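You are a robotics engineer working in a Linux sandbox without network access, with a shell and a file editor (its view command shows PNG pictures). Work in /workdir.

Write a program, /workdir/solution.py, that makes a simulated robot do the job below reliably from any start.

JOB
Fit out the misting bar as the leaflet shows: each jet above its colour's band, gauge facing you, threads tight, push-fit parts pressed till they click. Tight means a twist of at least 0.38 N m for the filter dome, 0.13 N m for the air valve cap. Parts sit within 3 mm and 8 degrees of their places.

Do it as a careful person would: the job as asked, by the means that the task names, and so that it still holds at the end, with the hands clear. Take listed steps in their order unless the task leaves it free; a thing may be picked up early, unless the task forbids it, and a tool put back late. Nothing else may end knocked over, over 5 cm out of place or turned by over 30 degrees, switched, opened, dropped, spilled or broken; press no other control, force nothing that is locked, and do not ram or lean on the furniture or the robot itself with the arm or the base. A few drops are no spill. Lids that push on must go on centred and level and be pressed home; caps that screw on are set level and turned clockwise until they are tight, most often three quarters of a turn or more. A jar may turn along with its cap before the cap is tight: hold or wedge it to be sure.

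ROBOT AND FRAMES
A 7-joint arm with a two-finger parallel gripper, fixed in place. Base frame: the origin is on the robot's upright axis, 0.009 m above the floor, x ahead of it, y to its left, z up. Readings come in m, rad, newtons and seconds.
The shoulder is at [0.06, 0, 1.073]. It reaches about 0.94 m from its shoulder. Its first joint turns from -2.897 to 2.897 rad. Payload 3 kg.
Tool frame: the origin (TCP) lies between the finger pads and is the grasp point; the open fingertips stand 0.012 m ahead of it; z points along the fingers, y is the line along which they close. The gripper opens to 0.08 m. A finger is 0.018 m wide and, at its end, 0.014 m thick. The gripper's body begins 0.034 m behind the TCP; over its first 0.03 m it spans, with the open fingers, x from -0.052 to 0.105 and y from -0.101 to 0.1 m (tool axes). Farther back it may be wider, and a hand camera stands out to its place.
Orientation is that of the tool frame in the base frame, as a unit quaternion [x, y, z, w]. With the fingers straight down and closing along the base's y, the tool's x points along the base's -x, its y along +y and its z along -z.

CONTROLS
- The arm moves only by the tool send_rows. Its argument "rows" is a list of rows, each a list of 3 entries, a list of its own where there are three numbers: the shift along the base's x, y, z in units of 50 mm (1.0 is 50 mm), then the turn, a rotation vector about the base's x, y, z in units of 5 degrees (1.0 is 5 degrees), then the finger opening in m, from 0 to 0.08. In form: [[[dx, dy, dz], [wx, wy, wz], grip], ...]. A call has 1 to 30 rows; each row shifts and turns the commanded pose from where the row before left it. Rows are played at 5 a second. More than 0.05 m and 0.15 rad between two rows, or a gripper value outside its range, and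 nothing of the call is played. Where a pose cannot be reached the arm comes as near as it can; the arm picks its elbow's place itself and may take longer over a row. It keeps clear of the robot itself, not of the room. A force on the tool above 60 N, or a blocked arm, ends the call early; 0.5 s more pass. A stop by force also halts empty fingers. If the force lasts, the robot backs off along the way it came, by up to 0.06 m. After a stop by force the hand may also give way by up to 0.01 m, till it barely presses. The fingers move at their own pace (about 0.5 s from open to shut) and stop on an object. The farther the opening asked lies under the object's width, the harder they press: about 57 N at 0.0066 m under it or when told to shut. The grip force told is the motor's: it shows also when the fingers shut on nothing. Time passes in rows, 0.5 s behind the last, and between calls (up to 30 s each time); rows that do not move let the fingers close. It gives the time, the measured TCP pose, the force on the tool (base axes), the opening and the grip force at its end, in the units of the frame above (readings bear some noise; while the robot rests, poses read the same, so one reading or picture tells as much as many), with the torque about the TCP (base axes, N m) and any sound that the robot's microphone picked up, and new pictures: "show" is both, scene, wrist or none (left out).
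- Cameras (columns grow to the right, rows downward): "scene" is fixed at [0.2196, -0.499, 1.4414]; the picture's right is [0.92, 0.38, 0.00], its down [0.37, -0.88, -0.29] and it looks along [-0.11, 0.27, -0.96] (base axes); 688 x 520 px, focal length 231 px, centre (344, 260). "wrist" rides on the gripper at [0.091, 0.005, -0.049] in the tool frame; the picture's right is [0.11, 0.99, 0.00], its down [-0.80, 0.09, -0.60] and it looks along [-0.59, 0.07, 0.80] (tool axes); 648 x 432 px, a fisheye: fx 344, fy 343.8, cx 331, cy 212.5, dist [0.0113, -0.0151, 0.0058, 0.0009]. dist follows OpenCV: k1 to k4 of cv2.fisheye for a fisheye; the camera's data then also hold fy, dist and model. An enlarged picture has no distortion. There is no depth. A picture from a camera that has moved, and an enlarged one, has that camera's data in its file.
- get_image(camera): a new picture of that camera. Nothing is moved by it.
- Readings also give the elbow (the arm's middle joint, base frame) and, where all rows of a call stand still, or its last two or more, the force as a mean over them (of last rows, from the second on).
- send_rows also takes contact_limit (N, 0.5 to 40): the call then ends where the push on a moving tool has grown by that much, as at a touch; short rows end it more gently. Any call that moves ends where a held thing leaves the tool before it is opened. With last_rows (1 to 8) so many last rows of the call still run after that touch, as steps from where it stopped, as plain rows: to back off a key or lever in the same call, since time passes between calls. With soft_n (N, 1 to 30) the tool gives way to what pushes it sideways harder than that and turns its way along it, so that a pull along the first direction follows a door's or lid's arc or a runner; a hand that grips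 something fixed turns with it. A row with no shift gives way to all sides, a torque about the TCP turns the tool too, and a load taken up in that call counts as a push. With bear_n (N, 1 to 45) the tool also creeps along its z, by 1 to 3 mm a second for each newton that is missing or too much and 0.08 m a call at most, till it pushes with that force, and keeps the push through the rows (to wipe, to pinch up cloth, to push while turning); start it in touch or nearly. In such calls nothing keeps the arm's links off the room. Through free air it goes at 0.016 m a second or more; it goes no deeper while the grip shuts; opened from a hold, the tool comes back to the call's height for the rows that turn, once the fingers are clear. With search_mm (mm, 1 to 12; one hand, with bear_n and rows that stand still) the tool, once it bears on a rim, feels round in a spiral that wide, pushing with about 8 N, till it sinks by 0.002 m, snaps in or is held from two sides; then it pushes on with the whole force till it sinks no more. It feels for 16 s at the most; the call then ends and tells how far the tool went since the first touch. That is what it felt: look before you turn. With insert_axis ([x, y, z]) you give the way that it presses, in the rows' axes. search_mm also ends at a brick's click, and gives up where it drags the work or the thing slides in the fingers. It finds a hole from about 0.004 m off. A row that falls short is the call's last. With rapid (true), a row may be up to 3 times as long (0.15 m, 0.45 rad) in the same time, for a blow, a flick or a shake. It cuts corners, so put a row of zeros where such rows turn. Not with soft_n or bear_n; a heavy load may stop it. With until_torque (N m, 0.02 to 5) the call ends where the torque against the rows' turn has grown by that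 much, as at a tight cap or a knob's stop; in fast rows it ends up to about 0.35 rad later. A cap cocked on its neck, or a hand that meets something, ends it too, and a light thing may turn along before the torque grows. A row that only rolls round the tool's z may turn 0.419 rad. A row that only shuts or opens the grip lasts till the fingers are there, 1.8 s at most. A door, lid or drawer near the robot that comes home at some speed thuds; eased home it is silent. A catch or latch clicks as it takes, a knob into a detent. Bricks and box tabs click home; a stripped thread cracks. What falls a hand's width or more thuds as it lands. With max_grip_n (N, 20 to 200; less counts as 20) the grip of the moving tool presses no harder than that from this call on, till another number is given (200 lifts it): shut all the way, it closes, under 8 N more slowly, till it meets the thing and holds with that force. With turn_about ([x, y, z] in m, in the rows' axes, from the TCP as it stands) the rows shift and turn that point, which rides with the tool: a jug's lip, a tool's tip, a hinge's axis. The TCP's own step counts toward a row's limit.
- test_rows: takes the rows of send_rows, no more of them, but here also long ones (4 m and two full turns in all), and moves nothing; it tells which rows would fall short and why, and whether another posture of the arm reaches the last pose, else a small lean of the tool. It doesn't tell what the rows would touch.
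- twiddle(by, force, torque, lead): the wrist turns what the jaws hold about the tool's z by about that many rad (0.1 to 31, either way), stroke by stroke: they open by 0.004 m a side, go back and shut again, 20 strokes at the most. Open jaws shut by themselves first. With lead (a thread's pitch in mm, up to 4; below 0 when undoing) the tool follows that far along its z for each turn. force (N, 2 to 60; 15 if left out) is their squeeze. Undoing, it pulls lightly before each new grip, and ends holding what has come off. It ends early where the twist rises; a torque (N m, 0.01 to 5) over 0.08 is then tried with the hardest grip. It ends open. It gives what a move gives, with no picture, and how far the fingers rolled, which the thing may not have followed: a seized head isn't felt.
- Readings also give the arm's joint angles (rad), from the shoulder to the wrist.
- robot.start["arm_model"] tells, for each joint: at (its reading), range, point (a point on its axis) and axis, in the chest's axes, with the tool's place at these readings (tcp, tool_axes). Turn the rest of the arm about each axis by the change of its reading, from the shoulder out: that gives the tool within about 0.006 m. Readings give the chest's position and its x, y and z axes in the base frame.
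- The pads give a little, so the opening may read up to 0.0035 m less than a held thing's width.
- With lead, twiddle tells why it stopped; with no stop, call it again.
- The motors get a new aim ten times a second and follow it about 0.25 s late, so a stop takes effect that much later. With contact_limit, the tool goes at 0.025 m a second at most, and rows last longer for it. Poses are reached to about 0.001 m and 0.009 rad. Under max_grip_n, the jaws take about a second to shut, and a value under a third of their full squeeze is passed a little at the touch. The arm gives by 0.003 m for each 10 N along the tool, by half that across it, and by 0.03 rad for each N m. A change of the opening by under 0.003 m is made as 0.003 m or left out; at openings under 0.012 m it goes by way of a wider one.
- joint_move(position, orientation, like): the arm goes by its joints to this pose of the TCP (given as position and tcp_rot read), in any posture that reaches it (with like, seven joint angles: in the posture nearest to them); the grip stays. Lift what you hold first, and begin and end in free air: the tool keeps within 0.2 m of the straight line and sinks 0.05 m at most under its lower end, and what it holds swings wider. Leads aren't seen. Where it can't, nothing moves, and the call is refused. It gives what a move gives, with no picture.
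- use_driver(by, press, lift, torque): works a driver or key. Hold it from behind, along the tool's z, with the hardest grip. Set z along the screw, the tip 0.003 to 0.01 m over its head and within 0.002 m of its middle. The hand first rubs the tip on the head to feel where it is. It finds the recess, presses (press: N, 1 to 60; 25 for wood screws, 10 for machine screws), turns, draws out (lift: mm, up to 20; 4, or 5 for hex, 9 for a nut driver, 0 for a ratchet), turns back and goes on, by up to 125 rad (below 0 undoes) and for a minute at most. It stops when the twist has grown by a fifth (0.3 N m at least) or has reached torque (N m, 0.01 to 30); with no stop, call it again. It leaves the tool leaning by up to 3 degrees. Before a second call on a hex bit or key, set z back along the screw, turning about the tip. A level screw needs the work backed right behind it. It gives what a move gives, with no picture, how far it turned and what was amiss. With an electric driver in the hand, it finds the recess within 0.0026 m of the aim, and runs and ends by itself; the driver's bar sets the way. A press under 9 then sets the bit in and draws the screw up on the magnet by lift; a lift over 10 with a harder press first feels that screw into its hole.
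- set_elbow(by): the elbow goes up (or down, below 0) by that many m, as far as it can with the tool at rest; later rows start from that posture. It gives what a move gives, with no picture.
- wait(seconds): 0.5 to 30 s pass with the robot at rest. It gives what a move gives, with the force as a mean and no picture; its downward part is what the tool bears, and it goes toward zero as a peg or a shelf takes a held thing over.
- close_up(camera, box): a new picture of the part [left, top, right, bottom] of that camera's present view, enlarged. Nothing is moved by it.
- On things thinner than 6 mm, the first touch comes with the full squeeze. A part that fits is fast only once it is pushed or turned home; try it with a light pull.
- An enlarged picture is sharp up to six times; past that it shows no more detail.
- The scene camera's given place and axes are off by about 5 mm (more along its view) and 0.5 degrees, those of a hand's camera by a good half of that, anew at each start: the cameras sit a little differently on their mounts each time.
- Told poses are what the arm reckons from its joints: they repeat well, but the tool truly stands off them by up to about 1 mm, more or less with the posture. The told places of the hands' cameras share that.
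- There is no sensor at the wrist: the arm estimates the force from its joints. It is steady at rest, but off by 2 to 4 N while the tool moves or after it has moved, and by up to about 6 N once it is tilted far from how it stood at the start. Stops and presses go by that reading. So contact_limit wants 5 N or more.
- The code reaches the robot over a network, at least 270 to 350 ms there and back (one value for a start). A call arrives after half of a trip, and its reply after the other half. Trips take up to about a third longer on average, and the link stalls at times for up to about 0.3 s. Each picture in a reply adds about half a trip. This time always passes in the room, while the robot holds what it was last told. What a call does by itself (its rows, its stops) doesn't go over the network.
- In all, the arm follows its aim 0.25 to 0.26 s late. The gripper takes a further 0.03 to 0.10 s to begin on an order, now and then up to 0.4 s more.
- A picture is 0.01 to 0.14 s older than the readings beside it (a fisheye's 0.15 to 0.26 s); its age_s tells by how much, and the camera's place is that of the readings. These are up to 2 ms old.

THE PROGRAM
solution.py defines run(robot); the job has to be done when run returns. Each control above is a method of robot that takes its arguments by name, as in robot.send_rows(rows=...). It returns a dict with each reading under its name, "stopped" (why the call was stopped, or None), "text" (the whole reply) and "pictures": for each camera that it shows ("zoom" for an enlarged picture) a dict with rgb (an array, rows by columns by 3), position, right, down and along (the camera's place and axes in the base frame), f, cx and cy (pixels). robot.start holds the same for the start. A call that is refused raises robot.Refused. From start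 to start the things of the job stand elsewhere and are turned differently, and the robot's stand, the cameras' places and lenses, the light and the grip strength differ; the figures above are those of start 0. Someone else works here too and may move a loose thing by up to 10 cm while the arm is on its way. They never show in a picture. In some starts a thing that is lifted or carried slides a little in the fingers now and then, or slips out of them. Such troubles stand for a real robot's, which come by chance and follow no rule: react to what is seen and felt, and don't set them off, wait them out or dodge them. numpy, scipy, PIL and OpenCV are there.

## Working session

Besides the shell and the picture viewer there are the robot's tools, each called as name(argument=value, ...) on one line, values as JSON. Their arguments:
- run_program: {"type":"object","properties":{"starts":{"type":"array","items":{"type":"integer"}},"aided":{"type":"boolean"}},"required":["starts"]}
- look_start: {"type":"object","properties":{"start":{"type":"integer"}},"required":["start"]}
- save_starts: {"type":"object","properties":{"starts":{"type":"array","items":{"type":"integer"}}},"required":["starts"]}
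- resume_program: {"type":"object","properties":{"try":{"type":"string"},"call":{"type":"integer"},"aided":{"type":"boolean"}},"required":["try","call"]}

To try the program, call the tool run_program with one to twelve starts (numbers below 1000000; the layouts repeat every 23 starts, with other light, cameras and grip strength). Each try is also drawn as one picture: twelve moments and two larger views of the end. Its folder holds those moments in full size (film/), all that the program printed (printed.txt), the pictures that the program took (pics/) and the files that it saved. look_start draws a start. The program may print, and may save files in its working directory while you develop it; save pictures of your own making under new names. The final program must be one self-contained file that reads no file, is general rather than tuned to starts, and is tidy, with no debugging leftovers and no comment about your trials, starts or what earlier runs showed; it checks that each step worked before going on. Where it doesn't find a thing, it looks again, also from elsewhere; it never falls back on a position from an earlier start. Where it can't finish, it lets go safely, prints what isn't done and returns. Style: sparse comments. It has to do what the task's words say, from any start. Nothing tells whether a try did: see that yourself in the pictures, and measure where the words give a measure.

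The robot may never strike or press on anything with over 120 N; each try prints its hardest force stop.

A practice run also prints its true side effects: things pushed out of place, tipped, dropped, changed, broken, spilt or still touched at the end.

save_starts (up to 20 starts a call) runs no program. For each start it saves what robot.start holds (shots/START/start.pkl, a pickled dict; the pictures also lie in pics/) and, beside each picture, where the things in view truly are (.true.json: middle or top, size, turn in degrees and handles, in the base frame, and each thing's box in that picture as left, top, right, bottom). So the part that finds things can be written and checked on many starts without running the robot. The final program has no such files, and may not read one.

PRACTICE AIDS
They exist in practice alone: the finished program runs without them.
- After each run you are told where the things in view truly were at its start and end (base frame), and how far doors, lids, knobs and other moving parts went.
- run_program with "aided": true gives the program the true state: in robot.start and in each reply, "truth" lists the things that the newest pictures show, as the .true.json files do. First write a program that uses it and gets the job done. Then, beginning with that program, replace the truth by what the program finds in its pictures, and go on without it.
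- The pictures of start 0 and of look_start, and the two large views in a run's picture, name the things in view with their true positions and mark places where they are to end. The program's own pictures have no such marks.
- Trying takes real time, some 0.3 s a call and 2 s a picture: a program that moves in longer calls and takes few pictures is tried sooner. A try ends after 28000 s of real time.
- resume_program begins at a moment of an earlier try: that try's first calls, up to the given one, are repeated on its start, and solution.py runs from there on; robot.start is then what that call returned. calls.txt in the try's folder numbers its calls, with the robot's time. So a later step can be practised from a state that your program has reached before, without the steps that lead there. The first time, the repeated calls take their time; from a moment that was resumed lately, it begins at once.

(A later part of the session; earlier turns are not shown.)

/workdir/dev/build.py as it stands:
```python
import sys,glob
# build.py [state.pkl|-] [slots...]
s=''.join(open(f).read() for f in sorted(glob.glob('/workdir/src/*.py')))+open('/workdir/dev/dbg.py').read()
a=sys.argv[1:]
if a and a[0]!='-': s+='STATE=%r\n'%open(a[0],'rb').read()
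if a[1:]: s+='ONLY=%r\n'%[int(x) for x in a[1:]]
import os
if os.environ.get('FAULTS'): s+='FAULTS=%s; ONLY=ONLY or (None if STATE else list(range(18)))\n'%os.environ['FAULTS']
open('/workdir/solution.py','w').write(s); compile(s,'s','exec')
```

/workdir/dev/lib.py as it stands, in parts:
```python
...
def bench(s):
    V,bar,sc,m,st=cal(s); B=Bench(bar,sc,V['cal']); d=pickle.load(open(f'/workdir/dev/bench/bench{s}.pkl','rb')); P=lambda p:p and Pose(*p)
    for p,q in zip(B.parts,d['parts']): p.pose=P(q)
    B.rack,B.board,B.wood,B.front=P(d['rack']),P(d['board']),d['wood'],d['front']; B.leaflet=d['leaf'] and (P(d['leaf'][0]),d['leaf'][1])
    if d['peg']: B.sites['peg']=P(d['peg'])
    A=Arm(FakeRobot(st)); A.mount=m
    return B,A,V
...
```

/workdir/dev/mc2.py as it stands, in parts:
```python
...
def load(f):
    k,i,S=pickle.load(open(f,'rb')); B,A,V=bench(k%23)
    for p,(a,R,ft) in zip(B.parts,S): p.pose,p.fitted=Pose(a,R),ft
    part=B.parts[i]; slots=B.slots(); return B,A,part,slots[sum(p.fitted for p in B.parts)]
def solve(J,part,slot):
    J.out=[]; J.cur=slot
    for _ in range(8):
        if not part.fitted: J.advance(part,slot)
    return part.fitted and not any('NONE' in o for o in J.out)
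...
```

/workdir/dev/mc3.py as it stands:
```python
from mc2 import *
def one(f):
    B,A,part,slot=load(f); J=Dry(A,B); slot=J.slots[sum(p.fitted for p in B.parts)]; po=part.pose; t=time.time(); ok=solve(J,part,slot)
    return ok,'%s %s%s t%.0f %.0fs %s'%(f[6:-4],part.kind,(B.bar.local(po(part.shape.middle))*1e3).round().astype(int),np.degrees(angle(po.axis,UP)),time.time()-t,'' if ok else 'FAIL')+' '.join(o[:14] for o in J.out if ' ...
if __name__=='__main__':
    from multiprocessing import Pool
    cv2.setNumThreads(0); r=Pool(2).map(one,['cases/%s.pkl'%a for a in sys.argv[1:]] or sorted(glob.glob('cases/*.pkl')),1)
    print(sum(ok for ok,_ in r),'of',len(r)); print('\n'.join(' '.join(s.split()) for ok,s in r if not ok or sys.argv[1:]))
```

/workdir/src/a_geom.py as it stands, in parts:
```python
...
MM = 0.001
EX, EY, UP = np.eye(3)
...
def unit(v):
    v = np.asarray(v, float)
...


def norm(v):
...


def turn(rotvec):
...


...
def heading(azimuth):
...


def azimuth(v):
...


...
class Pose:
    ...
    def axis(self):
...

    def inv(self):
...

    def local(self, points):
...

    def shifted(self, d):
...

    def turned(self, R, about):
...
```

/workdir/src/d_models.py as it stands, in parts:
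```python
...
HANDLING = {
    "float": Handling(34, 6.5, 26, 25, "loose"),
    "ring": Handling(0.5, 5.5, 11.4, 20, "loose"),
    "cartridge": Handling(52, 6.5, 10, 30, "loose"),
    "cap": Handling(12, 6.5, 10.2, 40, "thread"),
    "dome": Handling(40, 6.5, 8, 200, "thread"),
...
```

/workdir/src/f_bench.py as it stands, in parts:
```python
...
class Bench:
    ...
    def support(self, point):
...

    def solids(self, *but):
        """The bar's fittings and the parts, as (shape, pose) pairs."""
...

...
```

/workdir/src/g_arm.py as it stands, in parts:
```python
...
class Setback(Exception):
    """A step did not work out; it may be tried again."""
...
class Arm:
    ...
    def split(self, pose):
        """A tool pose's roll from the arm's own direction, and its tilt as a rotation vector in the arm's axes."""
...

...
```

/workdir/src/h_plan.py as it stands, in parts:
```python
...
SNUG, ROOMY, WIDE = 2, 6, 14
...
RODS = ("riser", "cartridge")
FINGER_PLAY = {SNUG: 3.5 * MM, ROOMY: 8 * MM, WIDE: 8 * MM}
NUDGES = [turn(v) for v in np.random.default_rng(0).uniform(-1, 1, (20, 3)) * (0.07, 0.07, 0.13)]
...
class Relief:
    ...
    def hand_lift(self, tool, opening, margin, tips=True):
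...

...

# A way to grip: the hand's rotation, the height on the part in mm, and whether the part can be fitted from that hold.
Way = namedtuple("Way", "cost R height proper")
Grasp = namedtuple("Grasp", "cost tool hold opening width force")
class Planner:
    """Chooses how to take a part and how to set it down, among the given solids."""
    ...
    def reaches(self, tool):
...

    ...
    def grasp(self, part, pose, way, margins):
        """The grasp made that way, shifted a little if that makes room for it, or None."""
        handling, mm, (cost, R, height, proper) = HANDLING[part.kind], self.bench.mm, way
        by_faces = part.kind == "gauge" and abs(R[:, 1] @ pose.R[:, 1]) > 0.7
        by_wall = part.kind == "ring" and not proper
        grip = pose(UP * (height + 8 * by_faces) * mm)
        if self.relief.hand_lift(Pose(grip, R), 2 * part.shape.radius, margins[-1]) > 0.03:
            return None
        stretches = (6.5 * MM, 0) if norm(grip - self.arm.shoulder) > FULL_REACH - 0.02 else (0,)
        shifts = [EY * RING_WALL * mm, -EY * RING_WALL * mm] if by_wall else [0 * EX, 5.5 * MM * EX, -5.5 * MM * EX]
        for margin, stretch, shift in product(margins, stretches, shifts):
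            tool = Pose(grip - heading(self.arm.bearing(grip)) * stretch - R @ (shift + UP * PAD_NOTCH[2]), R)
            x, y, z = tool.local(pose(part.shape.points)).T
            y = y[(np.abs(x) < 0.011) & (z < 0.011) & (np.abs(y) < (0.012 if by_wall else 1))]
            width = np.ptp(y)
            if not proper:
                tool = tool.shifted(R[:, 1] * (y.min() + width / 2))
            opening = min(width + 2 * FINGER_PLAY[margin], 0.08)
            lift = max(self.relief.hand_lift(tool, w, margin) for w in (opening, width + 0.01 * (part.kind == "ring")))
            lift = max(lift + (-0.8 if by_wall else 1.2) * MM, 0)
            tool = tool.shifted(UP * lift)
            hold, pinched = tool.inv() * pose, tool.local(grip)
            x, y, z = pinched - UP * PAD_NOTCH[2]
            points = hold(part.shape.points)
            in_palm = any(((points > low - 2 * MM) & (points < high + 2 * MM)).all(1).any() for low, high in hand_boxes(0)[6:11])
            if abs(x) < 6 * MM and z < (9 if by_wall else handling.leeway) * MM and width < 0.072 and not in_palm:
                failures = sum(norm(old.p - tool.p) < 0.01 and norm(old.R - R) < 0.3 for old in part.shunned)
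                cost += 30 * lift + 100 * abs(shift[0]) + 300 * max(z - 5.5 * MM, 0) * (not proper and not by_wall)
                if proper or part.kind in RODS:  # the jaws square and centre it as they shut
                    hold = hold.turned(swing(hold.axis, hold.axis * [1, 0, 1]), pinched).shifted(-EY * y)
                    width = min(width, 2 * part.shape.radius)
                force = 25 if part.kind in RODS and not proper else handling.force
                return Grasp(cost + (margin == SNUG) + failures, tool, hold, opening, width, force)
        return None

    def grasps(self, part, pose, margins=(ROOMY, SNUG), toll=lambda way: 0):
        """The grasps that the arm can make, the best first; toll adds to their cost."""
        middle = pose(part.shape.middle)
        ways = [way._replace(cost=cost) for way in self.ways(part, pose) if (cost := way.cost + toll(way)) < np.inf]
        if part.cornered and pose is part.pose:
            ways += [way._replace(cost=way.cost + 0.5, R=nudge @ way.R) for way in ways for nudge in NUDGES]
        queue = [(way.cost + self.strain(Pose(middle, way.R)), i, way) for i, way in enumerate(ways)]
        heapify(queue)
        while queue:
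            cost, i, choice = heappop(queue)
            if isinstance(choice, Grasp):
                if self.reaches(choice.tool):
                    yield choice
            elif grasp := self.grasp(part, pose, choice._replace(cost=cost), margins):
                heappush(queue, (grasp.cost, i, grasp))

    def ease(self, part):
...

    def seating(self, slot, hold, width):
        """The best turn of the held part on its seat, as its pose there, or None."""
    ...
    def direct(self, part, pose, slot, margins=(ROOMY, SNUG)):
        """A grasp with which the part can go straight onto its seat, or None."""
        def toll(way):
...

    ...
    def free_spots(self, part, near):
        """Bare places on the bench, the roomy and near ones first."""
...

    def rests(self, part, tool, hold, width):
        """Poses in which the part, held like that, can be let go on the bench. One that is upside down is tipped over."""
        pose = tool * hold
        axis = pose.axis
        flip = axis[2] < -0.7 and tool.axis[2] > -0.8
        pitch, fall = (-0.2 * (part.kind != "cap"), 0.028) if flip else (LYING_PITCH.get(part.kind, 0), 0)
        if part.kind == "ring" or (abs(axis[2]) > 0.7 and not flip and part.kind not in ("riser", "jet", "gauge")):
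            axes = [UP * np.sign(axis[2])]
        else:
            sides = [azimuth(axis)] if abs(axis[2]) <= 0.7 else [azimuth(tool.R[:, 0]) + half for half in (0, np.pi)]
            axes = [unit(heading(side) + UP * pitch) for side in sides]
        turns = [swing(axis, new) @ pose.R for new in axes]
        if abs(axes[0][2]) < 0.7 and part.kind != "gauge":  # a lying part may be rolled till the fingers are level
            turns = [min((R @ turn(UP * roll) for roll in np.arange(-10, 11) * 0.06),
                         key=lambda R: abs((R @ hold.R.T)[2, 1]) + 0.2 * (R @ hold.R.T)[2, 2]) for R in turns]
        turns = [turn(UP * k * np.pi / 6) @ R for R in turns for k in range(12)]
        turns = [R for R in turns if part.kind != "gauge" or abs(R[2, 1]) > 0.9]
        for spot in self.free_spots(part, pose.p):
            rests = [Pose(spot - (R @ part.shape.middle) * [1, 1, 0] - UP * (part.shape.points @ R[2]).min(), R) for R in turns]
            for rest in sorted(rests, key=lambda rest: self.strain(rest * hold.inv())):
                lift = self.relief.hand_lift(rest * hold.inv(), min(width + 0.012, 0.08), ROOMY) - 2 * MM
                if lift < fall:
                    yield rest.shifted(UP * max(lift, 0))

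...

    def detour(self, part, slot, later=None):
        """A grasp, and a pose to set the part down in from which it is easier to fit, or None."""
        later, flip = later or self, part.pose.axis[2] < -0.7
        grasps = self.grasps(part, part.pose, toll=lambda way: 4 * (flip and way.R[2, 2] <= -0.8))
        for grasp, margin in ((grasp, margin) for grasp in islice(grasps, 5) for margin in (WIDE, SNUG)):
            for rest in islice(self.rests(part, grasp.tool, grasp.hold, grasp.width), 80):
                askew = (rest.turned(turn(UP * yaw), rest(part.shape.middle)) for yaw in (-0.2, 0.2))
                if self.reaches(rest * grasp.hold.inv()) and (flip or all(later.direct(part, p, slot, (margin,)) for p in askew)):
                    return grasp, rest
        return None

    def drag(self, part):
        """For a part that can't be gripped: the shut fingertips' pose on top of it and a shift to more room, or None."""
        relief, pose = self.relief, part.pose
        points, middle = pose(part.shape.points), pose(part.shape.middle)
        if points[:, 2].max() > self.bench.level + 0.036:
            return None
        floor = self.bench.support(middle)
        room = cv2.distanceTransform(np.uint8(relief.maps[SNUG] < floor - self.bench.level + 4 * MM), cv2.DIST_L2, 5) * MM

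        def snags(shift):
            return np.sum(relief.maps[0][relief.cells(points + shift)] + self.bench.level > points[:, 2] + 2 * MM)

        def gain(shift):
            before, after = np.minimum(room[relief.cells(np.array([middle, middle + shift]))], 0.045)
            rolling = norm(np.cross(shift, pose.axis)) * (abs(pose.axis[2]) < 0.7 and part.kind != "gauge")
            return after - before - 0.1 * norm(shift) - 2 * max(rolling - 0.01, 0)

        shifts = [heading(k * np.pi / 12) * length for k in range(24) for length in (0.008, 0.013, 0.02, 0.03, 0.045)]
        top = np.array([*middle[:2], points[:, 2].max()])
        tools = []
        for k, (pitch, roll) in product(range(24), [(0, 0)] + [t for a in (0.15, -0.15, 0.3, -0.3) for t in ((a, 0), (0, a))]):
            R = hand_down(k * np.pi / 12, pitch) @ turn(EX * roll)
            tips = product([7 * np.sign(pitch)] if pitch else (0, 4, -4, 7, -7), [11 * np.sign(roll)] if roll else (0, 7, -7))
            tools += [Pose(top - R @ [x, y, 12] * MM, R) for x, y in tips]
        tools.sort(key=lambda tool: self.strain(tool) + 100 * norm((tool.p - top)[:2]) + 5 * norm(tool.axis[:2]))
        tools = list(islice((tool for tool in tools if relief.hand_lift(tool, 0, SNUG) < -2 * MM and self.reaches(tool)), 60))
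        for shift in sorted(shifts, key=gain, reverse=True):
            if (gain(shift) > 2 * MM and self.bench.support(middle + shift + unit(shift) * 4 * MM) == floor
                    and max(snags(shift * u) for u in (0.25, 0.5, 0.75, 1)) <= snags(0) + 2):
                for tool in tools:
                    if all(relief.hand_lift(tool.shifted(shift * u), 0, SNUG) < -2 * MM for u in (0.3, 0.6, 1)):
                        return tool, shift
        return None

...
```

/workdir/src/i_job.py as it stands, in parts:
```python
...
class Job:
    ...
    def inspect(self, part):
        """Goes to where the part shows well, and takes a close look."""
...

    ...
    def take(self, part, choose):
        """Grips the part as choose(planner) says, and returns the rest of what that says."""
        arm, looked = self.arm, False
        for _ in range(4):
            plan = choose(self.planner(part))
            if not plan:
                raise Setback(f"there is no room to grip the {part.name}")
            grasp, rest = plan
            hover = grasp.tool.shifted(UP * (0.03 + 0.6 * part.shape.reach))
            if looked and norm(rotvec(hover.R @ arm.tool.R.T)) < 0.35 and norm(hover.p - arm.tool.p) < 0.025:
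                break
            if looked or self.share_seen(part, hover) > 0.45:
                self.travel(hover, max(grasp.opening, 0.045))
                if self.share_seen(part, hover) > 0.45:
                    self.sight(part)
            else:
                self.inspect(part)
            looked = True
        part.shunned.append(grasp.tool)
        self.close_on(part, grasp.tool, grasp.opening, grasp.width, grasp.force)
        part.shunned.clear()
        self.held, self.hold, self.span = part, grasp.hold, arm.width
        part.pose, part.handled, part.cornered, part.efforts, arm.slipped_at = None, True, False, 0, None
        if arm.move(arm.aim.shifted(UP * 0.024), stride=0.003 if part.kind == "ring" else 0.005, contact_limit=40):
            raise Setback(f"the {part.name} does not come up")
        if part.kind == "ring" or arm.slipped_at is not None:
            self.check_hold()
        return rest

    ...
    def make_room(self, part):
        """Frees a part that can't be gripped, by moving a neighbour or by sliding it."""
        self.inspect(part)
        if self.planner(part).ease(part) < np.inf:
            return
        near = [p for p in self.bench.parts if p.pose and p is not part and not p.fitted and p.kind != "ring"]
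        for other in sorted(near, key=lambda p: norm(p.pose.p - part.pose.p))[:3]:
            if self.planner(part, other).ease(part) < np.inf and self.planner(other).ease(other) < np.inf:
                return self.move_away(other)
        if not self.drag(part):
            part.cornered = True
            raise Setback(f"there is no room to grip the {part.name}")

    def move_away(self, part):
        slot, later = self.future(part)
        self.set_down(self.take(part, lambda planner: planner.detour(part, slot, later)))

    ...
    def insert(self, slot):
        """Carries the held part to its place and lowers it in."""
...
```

View /tmp/a.png

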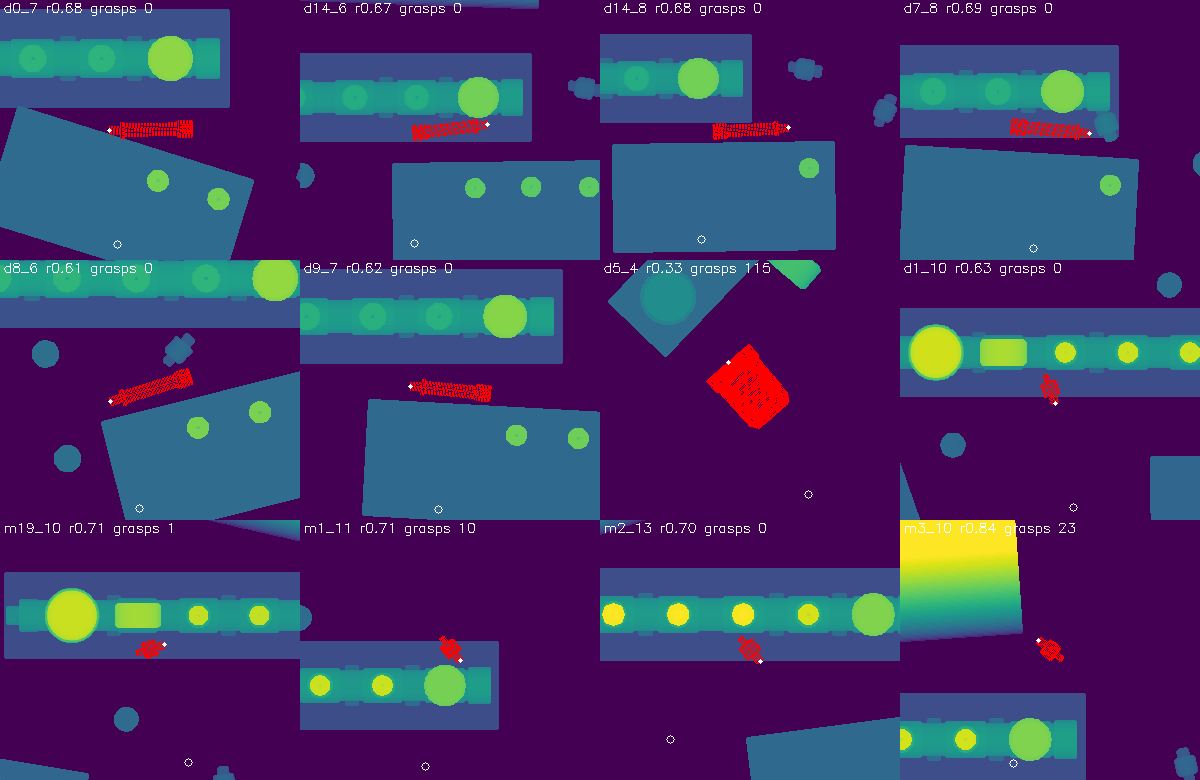

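```bash
cd /workdir && python - <<'E'
import sys
sys.path.insert(0,'/workdir/dev'); from ed import sub
sub('h_plan.py',
('''# A way to grip: the hand's rotation, the height on the part in mm, and whether the part can be fitted from that hold.
Way = namedtuple("Way", "cost R height proper")''','''# A way to grip: the hand's rotation, the height on the part in mm, whether the part can be fitted from that hold,
# and by what share of the jaws' spare travel the hand stands aside, so that one finger sweeps the part in.
Way = namedtuple("Way", "cost R height proper aside", defaults=[0])'''),
('(cost, R, height, proper) = HANDLING','(cost, R, height, proper, aside) = HANDLING'),
('''        if self.relief.hand_lift(Pose(grip, R), 2 * part.shape.radius, margins[-1]) > 0.03:''','''        if self.relief.hand_lift(Pose(grip + R[:, 1] * 0.02 * aside, R), 2 * part.shape.radius, margins[-1]) > 0.03:'''),
('''            if not proper:
                tool = tool.shifted(R[:, 1] * (y.min() + width / 2))
            opening = min(width + 2 * FINGER_PLAY[margin], 0.08)
            lift = max(self.relief.hand_lift(tool, w, margin) for w in (opening, width + 0.01 * (part.kind == "ring")))
            lift = max(lift + (-0.8 if by_wall else 1.2) * MM, 0)
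            tool = tool.shifted(UP * lift)
            hold, pinched = tool.inv() * pose, tool.local(grip)
''','''            opening = min(width + 2 * FINGER_PLAY[margin], 0.08)
            sweep = aside * (0.08 - opening) / 2
            opening += 2 * abs(sweep)
            if not proper:
                tool = tool.shifted(R[:, 1] * (y.min() + width / 2 + sweep))
            stroke = np.linspace(opening, width + 0.01 * (part.kind == "ring"), 4 if aside else 2)
            lift = max(max(self.relief.hand_lift(tool, w, margin) for w in stroke) + (-0.8 if by_wall else 1.2) * MM, 0)
            tool = tool.shifted(UP * lift)
            hold, pinched = (tool.inv() * pose).shifted(EY * sweep), tool.local(grip) + EY * sweep
'''),
('force = 25 if part.kind in RODS and not proper else handling.force','force = 25 if aside or (part.kind in RODS and not proper) else handling.force'),
('''        ways = [way._replace(cost=cost) for way in self.ways(part, pose) if (cost := way.cost + toll(way)) < np.inf]
''','''        ways = self.ways(part, pose)
        if part.cornered and abs(pose(part.shape.points)[:, 2].min() - self.bench.support(middle)) < 5 * MM and part.kind != "ring":
            ways += [Way(way.cost + abs(aside), way.R, way.height, False, aside) for way in ways for aside in (-1, -0.5, 0.5, 1)]
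        ways = [way._replace(cost=cost) for way in ways if (cost := way.cost + toll(way)) < np.inf]
'''),
('for way in ways for nudge in NUDGES]','for way in ways if not way.aside for nudge in NUDGES]'),
('''        top = np.array([*middle[:2], points[:, 2].max()])''','''        shifts += [heading(azimuth(pose.axis) + yaw) * length for yaw in (-0.15, 0, 0.15) for length in (-0.11, -0.07, 0.07, 0.11)]
        top = np.array([*middle[:2], points[:, 2].max()])'''),
)
E
cd dev; sed -i 's/^    print(sum(ok.*$/    print(sum(ok for ok,_ in r),"of",len(r)); print("\\n".join(" ".join(s.split())[:110] for ok,s in r if not ok or sys.argv[1:]))/' mc3.py;  export OMP_NUM_THREADS=1 OPENBLAS_NUM_THREADS=1; time python mc3.py d0_7 d14_16 d14_6 d14_8 d16_16 d18_3 d19_3 d1_10 d20_7 d5_4 d7_8 d8_6 d9_3 d9_7 d9_8 m19_10 m1_11 m2_13 m3_10 2>&1 | tail -30
```

```text
4 of 19
d0_7 riser[255 -71 8] t90 8s FAIL
d14_16 spreader[119 -69 8] t180 2s FAILspr:D1.5
d14_6 riser[219 -32 15] t90 8s FAIL
d14_8 riser[299 -51 8] t90 91s FAILDRAG@8riser[13
d16_16 spreader[174 35 18] t180 2s spr:D6.1 spr:D1.4
d18_3 cap[413 50 12] t180 2s FAIL
d19_3 cap[438 -92 12] t180 2s FAIL
d1_10 jet[-15 -37 16] t90 18s jet:D3.3
d20_7 riser[220 -37 15] t90 52s FAIL
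d5_4 dome[-164 -270 28] t91 6s FAIL
d7_8 riser[247 -38 16] t90 54s FAIL
d8_6 riser[ 153 -111 8] t90 23s FAIL
d9_3 cap[ 94 -104 13] t180 3s cap:D4.6 cap:D2.7
d9_7 riser[210 -73 8] t90 107s FAILDRAG@7riser[-4
d9_8 riser[261 -68 8] t90 12s FAIL
m19_10 jet[-48 -34 16] t91 13s FAIL@10spr:D0.0 @10spr:D0.0 @10spr:D0.0 @10spr:D0.0 @10spr:D0.0 @10spr:D0.0 @10
m1_11 jet[255 36 16] t88 28s DRAG@11orange jet:D3.8
m2_13 jet[137 -35 16] t90 10s FAIL
m3_10 jet[278 90 9] t88 23s FAILDRAG@10blue je
real	3m53.314s
user	7m38.009s
sys	0m1.194s
```

```bash
cd /workdir/dev; cat > t12.py <<'E'
from mc2 import *
for c in('d18_3','d19_3','d14_16','d5_4'):
    B,A,part,slot=load('cases/%s.pkl'%c); P=Planner(A,B,B.solids(part))
    if c=='d14_16': part.pose=P.detour(part,slot)[1]; print(part.pose.axis,part.pose.p[2]-B.level,P.ease(part))
    flip=part.pose.axis[2]<-.7
    for g in islice(P.grasps(part,part.pose,toll=lambda way: 4 * (flip and way.R[2, 2] <= -0.8)),3):
        R=list(P.rests(part,g.tool,g.hold,g.width)); ok=[i for i,r in enumerate(R) if P.reaches(r*g.hold.inv())]
        print(c,'%.1f'%g.cost,g.tool.axis,len(R),ok[:5])
    if c=='d5_4':
        G=[g for w in P.ways(part,part.pose) if (g:=P.grasp(part,part.pose,w,(SNUG,)))]
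        print([(round(A.split(g.tool)[0],1),A.solve(g.tool) is not None) for g in G[::12]],P.ease(part),P.direct(part,part.pose,slot))
E
python t12.py
```

```text
d18_3 1.4 [ 0.5511  0.3308 -0.766 ] 0 []
d18_3 1.4 [-0.0109  0.6427 -0.766 ] 0 []
d18_3 1.4 [ 0.4622 -0.4467 -0.766 ] 0 []
d19_3 1.3 [-0.0872  0.6368 -0.766 ] 0 []
d19_3 1.4 [ 0.5926  0.2491 -0.766 ] 0 []
d19_3 1.4 [-0.2491  0.5926 -0.766 ] 0 []
[ 0.4215  0.8854 -0.1961] 0.027082441095199195 0.16596175943796573
d14_16 0.2 [ 0.0598  0.1257 -0.9903] 0 []
d14_16 0.3 [ 0.1185  0.2489 -0.9613] 0 []
d14_16 0.3 [ 0.1748  0.3672 -0.9135] 0 []
d5_4 0.0 [ 0.  0. -1.] 162 [0, 1, 2, 3, 4]
d5_4 0.1 [ 0.034   0.135  -0.9903] 144 [0, 1, 2, 3, 4]
d5_4 0.2 [-0.034  -0.135  -0.9903] 160 [0, 1, 2, 3, 4]
[(np.float64(3.4), False), (np.float64(3.3), True), (np.float64(3.3), True), (np.float64(3.4), False), (np.float64(3.4), False), (np.float64(3.5), False), (np.float64(0.2), True), (np.float64(0.2), True), (np.float64(0.2), True), (np.float64(0.2), False)] 0.02605383693251328 None
```

```bash
cd /workdir/dev; cat > t12.py <<'E'
from mc2 import *
B,A,part,slot=load('cases/d5_4.pkl'); P=Planner(A,B,B.solids(part))
g=next(P.grasps(part,part.pose)); R=list(P.rests(part,g.tool,g.hold,g.width))
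print([tuple((B.bar.local(s)*1e3).round().astype(int)[:2].tolist())+(round(float(norm((s-A.shoulder)[:2])),2),) for s in P.free_spots(part,part.pose.p)])
print([i for i,r in enumerate(R) if P.direct(part,r,slot)])
for lean in (40,45,50,55):
  for sg in(1,-1):
    hold=Pose(R=turn(EY*sg*np.radians(lean))@turn(EX*np.pi)); hold=hold.shifted(UP*3.2*MM-hold(UP*.04)); print(lean*sg,bool(P.seating(slot,hold,.05)),end=' ')
print(norm((slot.mouth-A.shoulder)[:2]))
E
python t12.py; python t6.py 5
```

```text
[(-360, -125, 0.56), (-360, -230, 0.48), (-360, -80, 0.6), (-360, -5, 0.66), (-360, -170, 0.53), (-15, -185, 0.37), (-45, -110, 0.45), (-150, -230, 0.36), (-45, -230, 0.33), (15, -215, 0.34), (-105, -230, 0.34), (-15, -140, 0.42), (450, -140, 0.62), (45, -185, 0.38), (435, -95, 0.64), (60, -230, 0.34)]
[1, 2, 3, 4, 5, 6, 7, 8, 9, 10, 11, 14, 15, 16, 17, 18, 19, 20, 21, 22, 23, 25, 26, 27, 28, 29, 30, 31, 32, 33, 34, 35, 36, 37, 38, 39, 40, 41, 42, 43, 44, 45, 47, 49, 50, 51, 52, 53, 54, 55, 56, 57, 58, 59, 61, 63, 64, 65, 67, 68, 69, 72, 74, 76, 80, 81, 82, 83, 87, 88, 89, 90, 91, 92, 93, 94, 98, 99, 100, 101, 102, 103, 104, 105, 106, 107, 110, 111, 112, 115, 116, 118, 120, 123, 126, 127, 128, 129, 130, 133, 134, 135, 136, 137, 138, 139, 140, 141, 145, 146, 147, 149, 152, 153, 154, 155, 156, 157, 158, 159, 161]
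40 True -40 True 45 True -45 True 50 True -50 True 55 True -55 True 0.5757135339262323
5 15s @0jet:D2.1 @6spr:D0.8
```

```bash
cd /workdir && python - <<'E'
import sys
sys.path.insert(0,'/workdir/dev'); from ed import sub
sub('h_plan.py',
('(-0.2 * (part.kind != "cap"), 0.028)','(-0.07 if part.kind == "cap" else -0.2, 0.03)'),
('def rests(self, part, tool, hold, width):','def rests(self, part, tool, hold, width, away=0):'),
('for spot in self.free_spots(part, pose.p):\n            rests','for spot in self.free_spots(part, pose.p + away):\n            rests'),
(('    def detour(','    def drag('),'''    def detour(self, part, slot, later=None, away=0):
        """A grasp, and a pose to set the part down in, if possible one from which it is easy to fit; or None."""
        later, flip, fallback = later or self, part.pose.axis[2] < -0.7, None
        grasps = self.grasps(part, part.pose, toll=lambda way: 4 * (flip and way.R[2, 2] <= -0.8))
        for grasp, margin in ((grasp, margin) for grasp in islice(grasps, 5) for margin in (WIDE, SNUG)):
            for rest in islice(self.rests(part, grasp.tool, grasp.hold, grasp.width, away), 80):
                if self.reaches(rest * grasp.hold.inv()):
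                    askew = (rest.turned(turn(UP * yaw), rest(part.shape.middle)) for yaw in (-0.2, 0.2, 0))
                    if flip or all(later.direct(part, pose, slot, (margin,)) for pose in askew):
                        return grasp, rest
                    fallback = fallback or (grasp, rest)
        return fallback

'''))
sub('i_job.py',
('''            if not plan:
                raise Setback(f"there is no room to grip the {part.name}")
            grasp, rest = plan''','''            if not plan:
                self.inspect(part)
                raise Setback(f"there is no room to grip the {part.name}")
            grasp, rest = plan'''),
('return self.move_away(other)','return self.move_away(other, 0.25 * unit((other.pose.p - part.pose.p) * [1, 1, 0]))'),
('def move_away(self, part):','def move_away(self, part, away=0):'),
('planner.detour(part, slot, later)','planner.detour(part, slot, later, away)'))
E
cd dev; cat > t12.py <<'E'
from mc2 import *
import inspect
for c in('d0_7','d14_6','d8_6','d9_8','m2_13'):
    B,A,part,slot=load('cases/%s.pkl'%c); self=Planner(A,B,B.solids(part))
    s=open('/workdir/src/h_plan.py').read(); s=s[s.index('        relief, pose = self.relief, part.pose'):s.index('        for shift in sorted(shifts, key=gain')]
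    exec('\n'.join(l[8:] for l in s.replace('return None','pass').split('\n')))
    print(c,len(tools),[((sh@B.bar.R*1e3).round()[:2].tolist(),round(gain(sh)*1e3),int(max(snags(sh*u) for u in(.25,.5,.75,1))),bool(B.support(middle+sh+unit(sh)*4*MM)==floor)) for sh in sorted(shifts,key=gain,reverse=True)[:5]])
E
python t12.py
```

```text
d0_7 2 [([110.0, 2.0], 10, 0, True), ([69.0, -9.0], 4, 0, True), ([30.0, -2.0], 4, 0, True), ([45.0, -3.0], 4, 0, True), ([20.0, -1.0], 3, 0, True)]
d14_6 0 [([-7.0, -11.0], 9, 0, False), ([11.0, -7.0], 8, 0, True), ([-18.0, -9.0], 8, 0, False), ([8.0, -10.0], 7, 0, False), ([-1.0, -8.0], 7, 0, False)]
d8_6 60 [([-10.0, 8.0], 8, 2, True), ([-5.0, 6.0], 7, 0, True), ([-12.0, 5.0], 6, 0, True), ([-6.0, 5.0], 6, 0, True), ([-20.0, 2.0], 6, 0, True)]
d9_8 28 [([8.0, -2.0], 0, 0, True), ([-8.0, -0.0], -1, 0, True), ([-13.0, -0.0], -1, 0, True), ([8.0, 0.0], -2, 0, True), ([-8.0, -2.0], -2, 0, True)]
m2_13 0 [([29.0, -34.0], 24, 0, False), ([13.0, -27.0], 22, 0, False), ([20.0, -41.0], 20, 0, False), ([4.0, -20.0], 18, 0, False), ([20.0, -23.0], 17, 0, False)]
```

```bash
cd /workdir && python - <<'E'
import sys
sys.path.insert(0,'/workdir/dev'); from ed import sub
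sub('h_plan.py',('''        shifts += [heading(azimuth(pose.axis) + yaw) * length for yaw in (-0.15, 0, 0.15) for length in (-0.11, -0.07, 0.07, 0.11)]\n''',''))
E
cd dev; export OMP_NUM_THREADS=1 OPENBLAS_NUM_THREADS=1; python t6.py 2>&1 | cut -c1-150 | grep -i "none\|drag\|error"; cd ..; python dev/build.py
```

```text
2 31s DRAG@0spreader[ -4. -12.   0.] @0spr:D0.8 jet:D1.2 jet:D2.0
7 36s DRAG@0red jet[-4. -7.  0.] @0jet:D4.2 jet:D1.6 jet:D2.3
13 20s @0spr:D0.6 DRAG@0blue jet[ 25. -17.   0.] @0jet:D1.6
21 27s DRAG@0spreader[-30. -33.   0.] DRAG@0red jet[-40.  21.   0.] @0jet:D2.6 dom:D1.4 gau:D1.1 jet:2.8 jet:D1.2
22 53s DRAG@0blue jet[-43.  12.   0.] @7jet:D0.8 jet:D2.7 jet:D2.7
```

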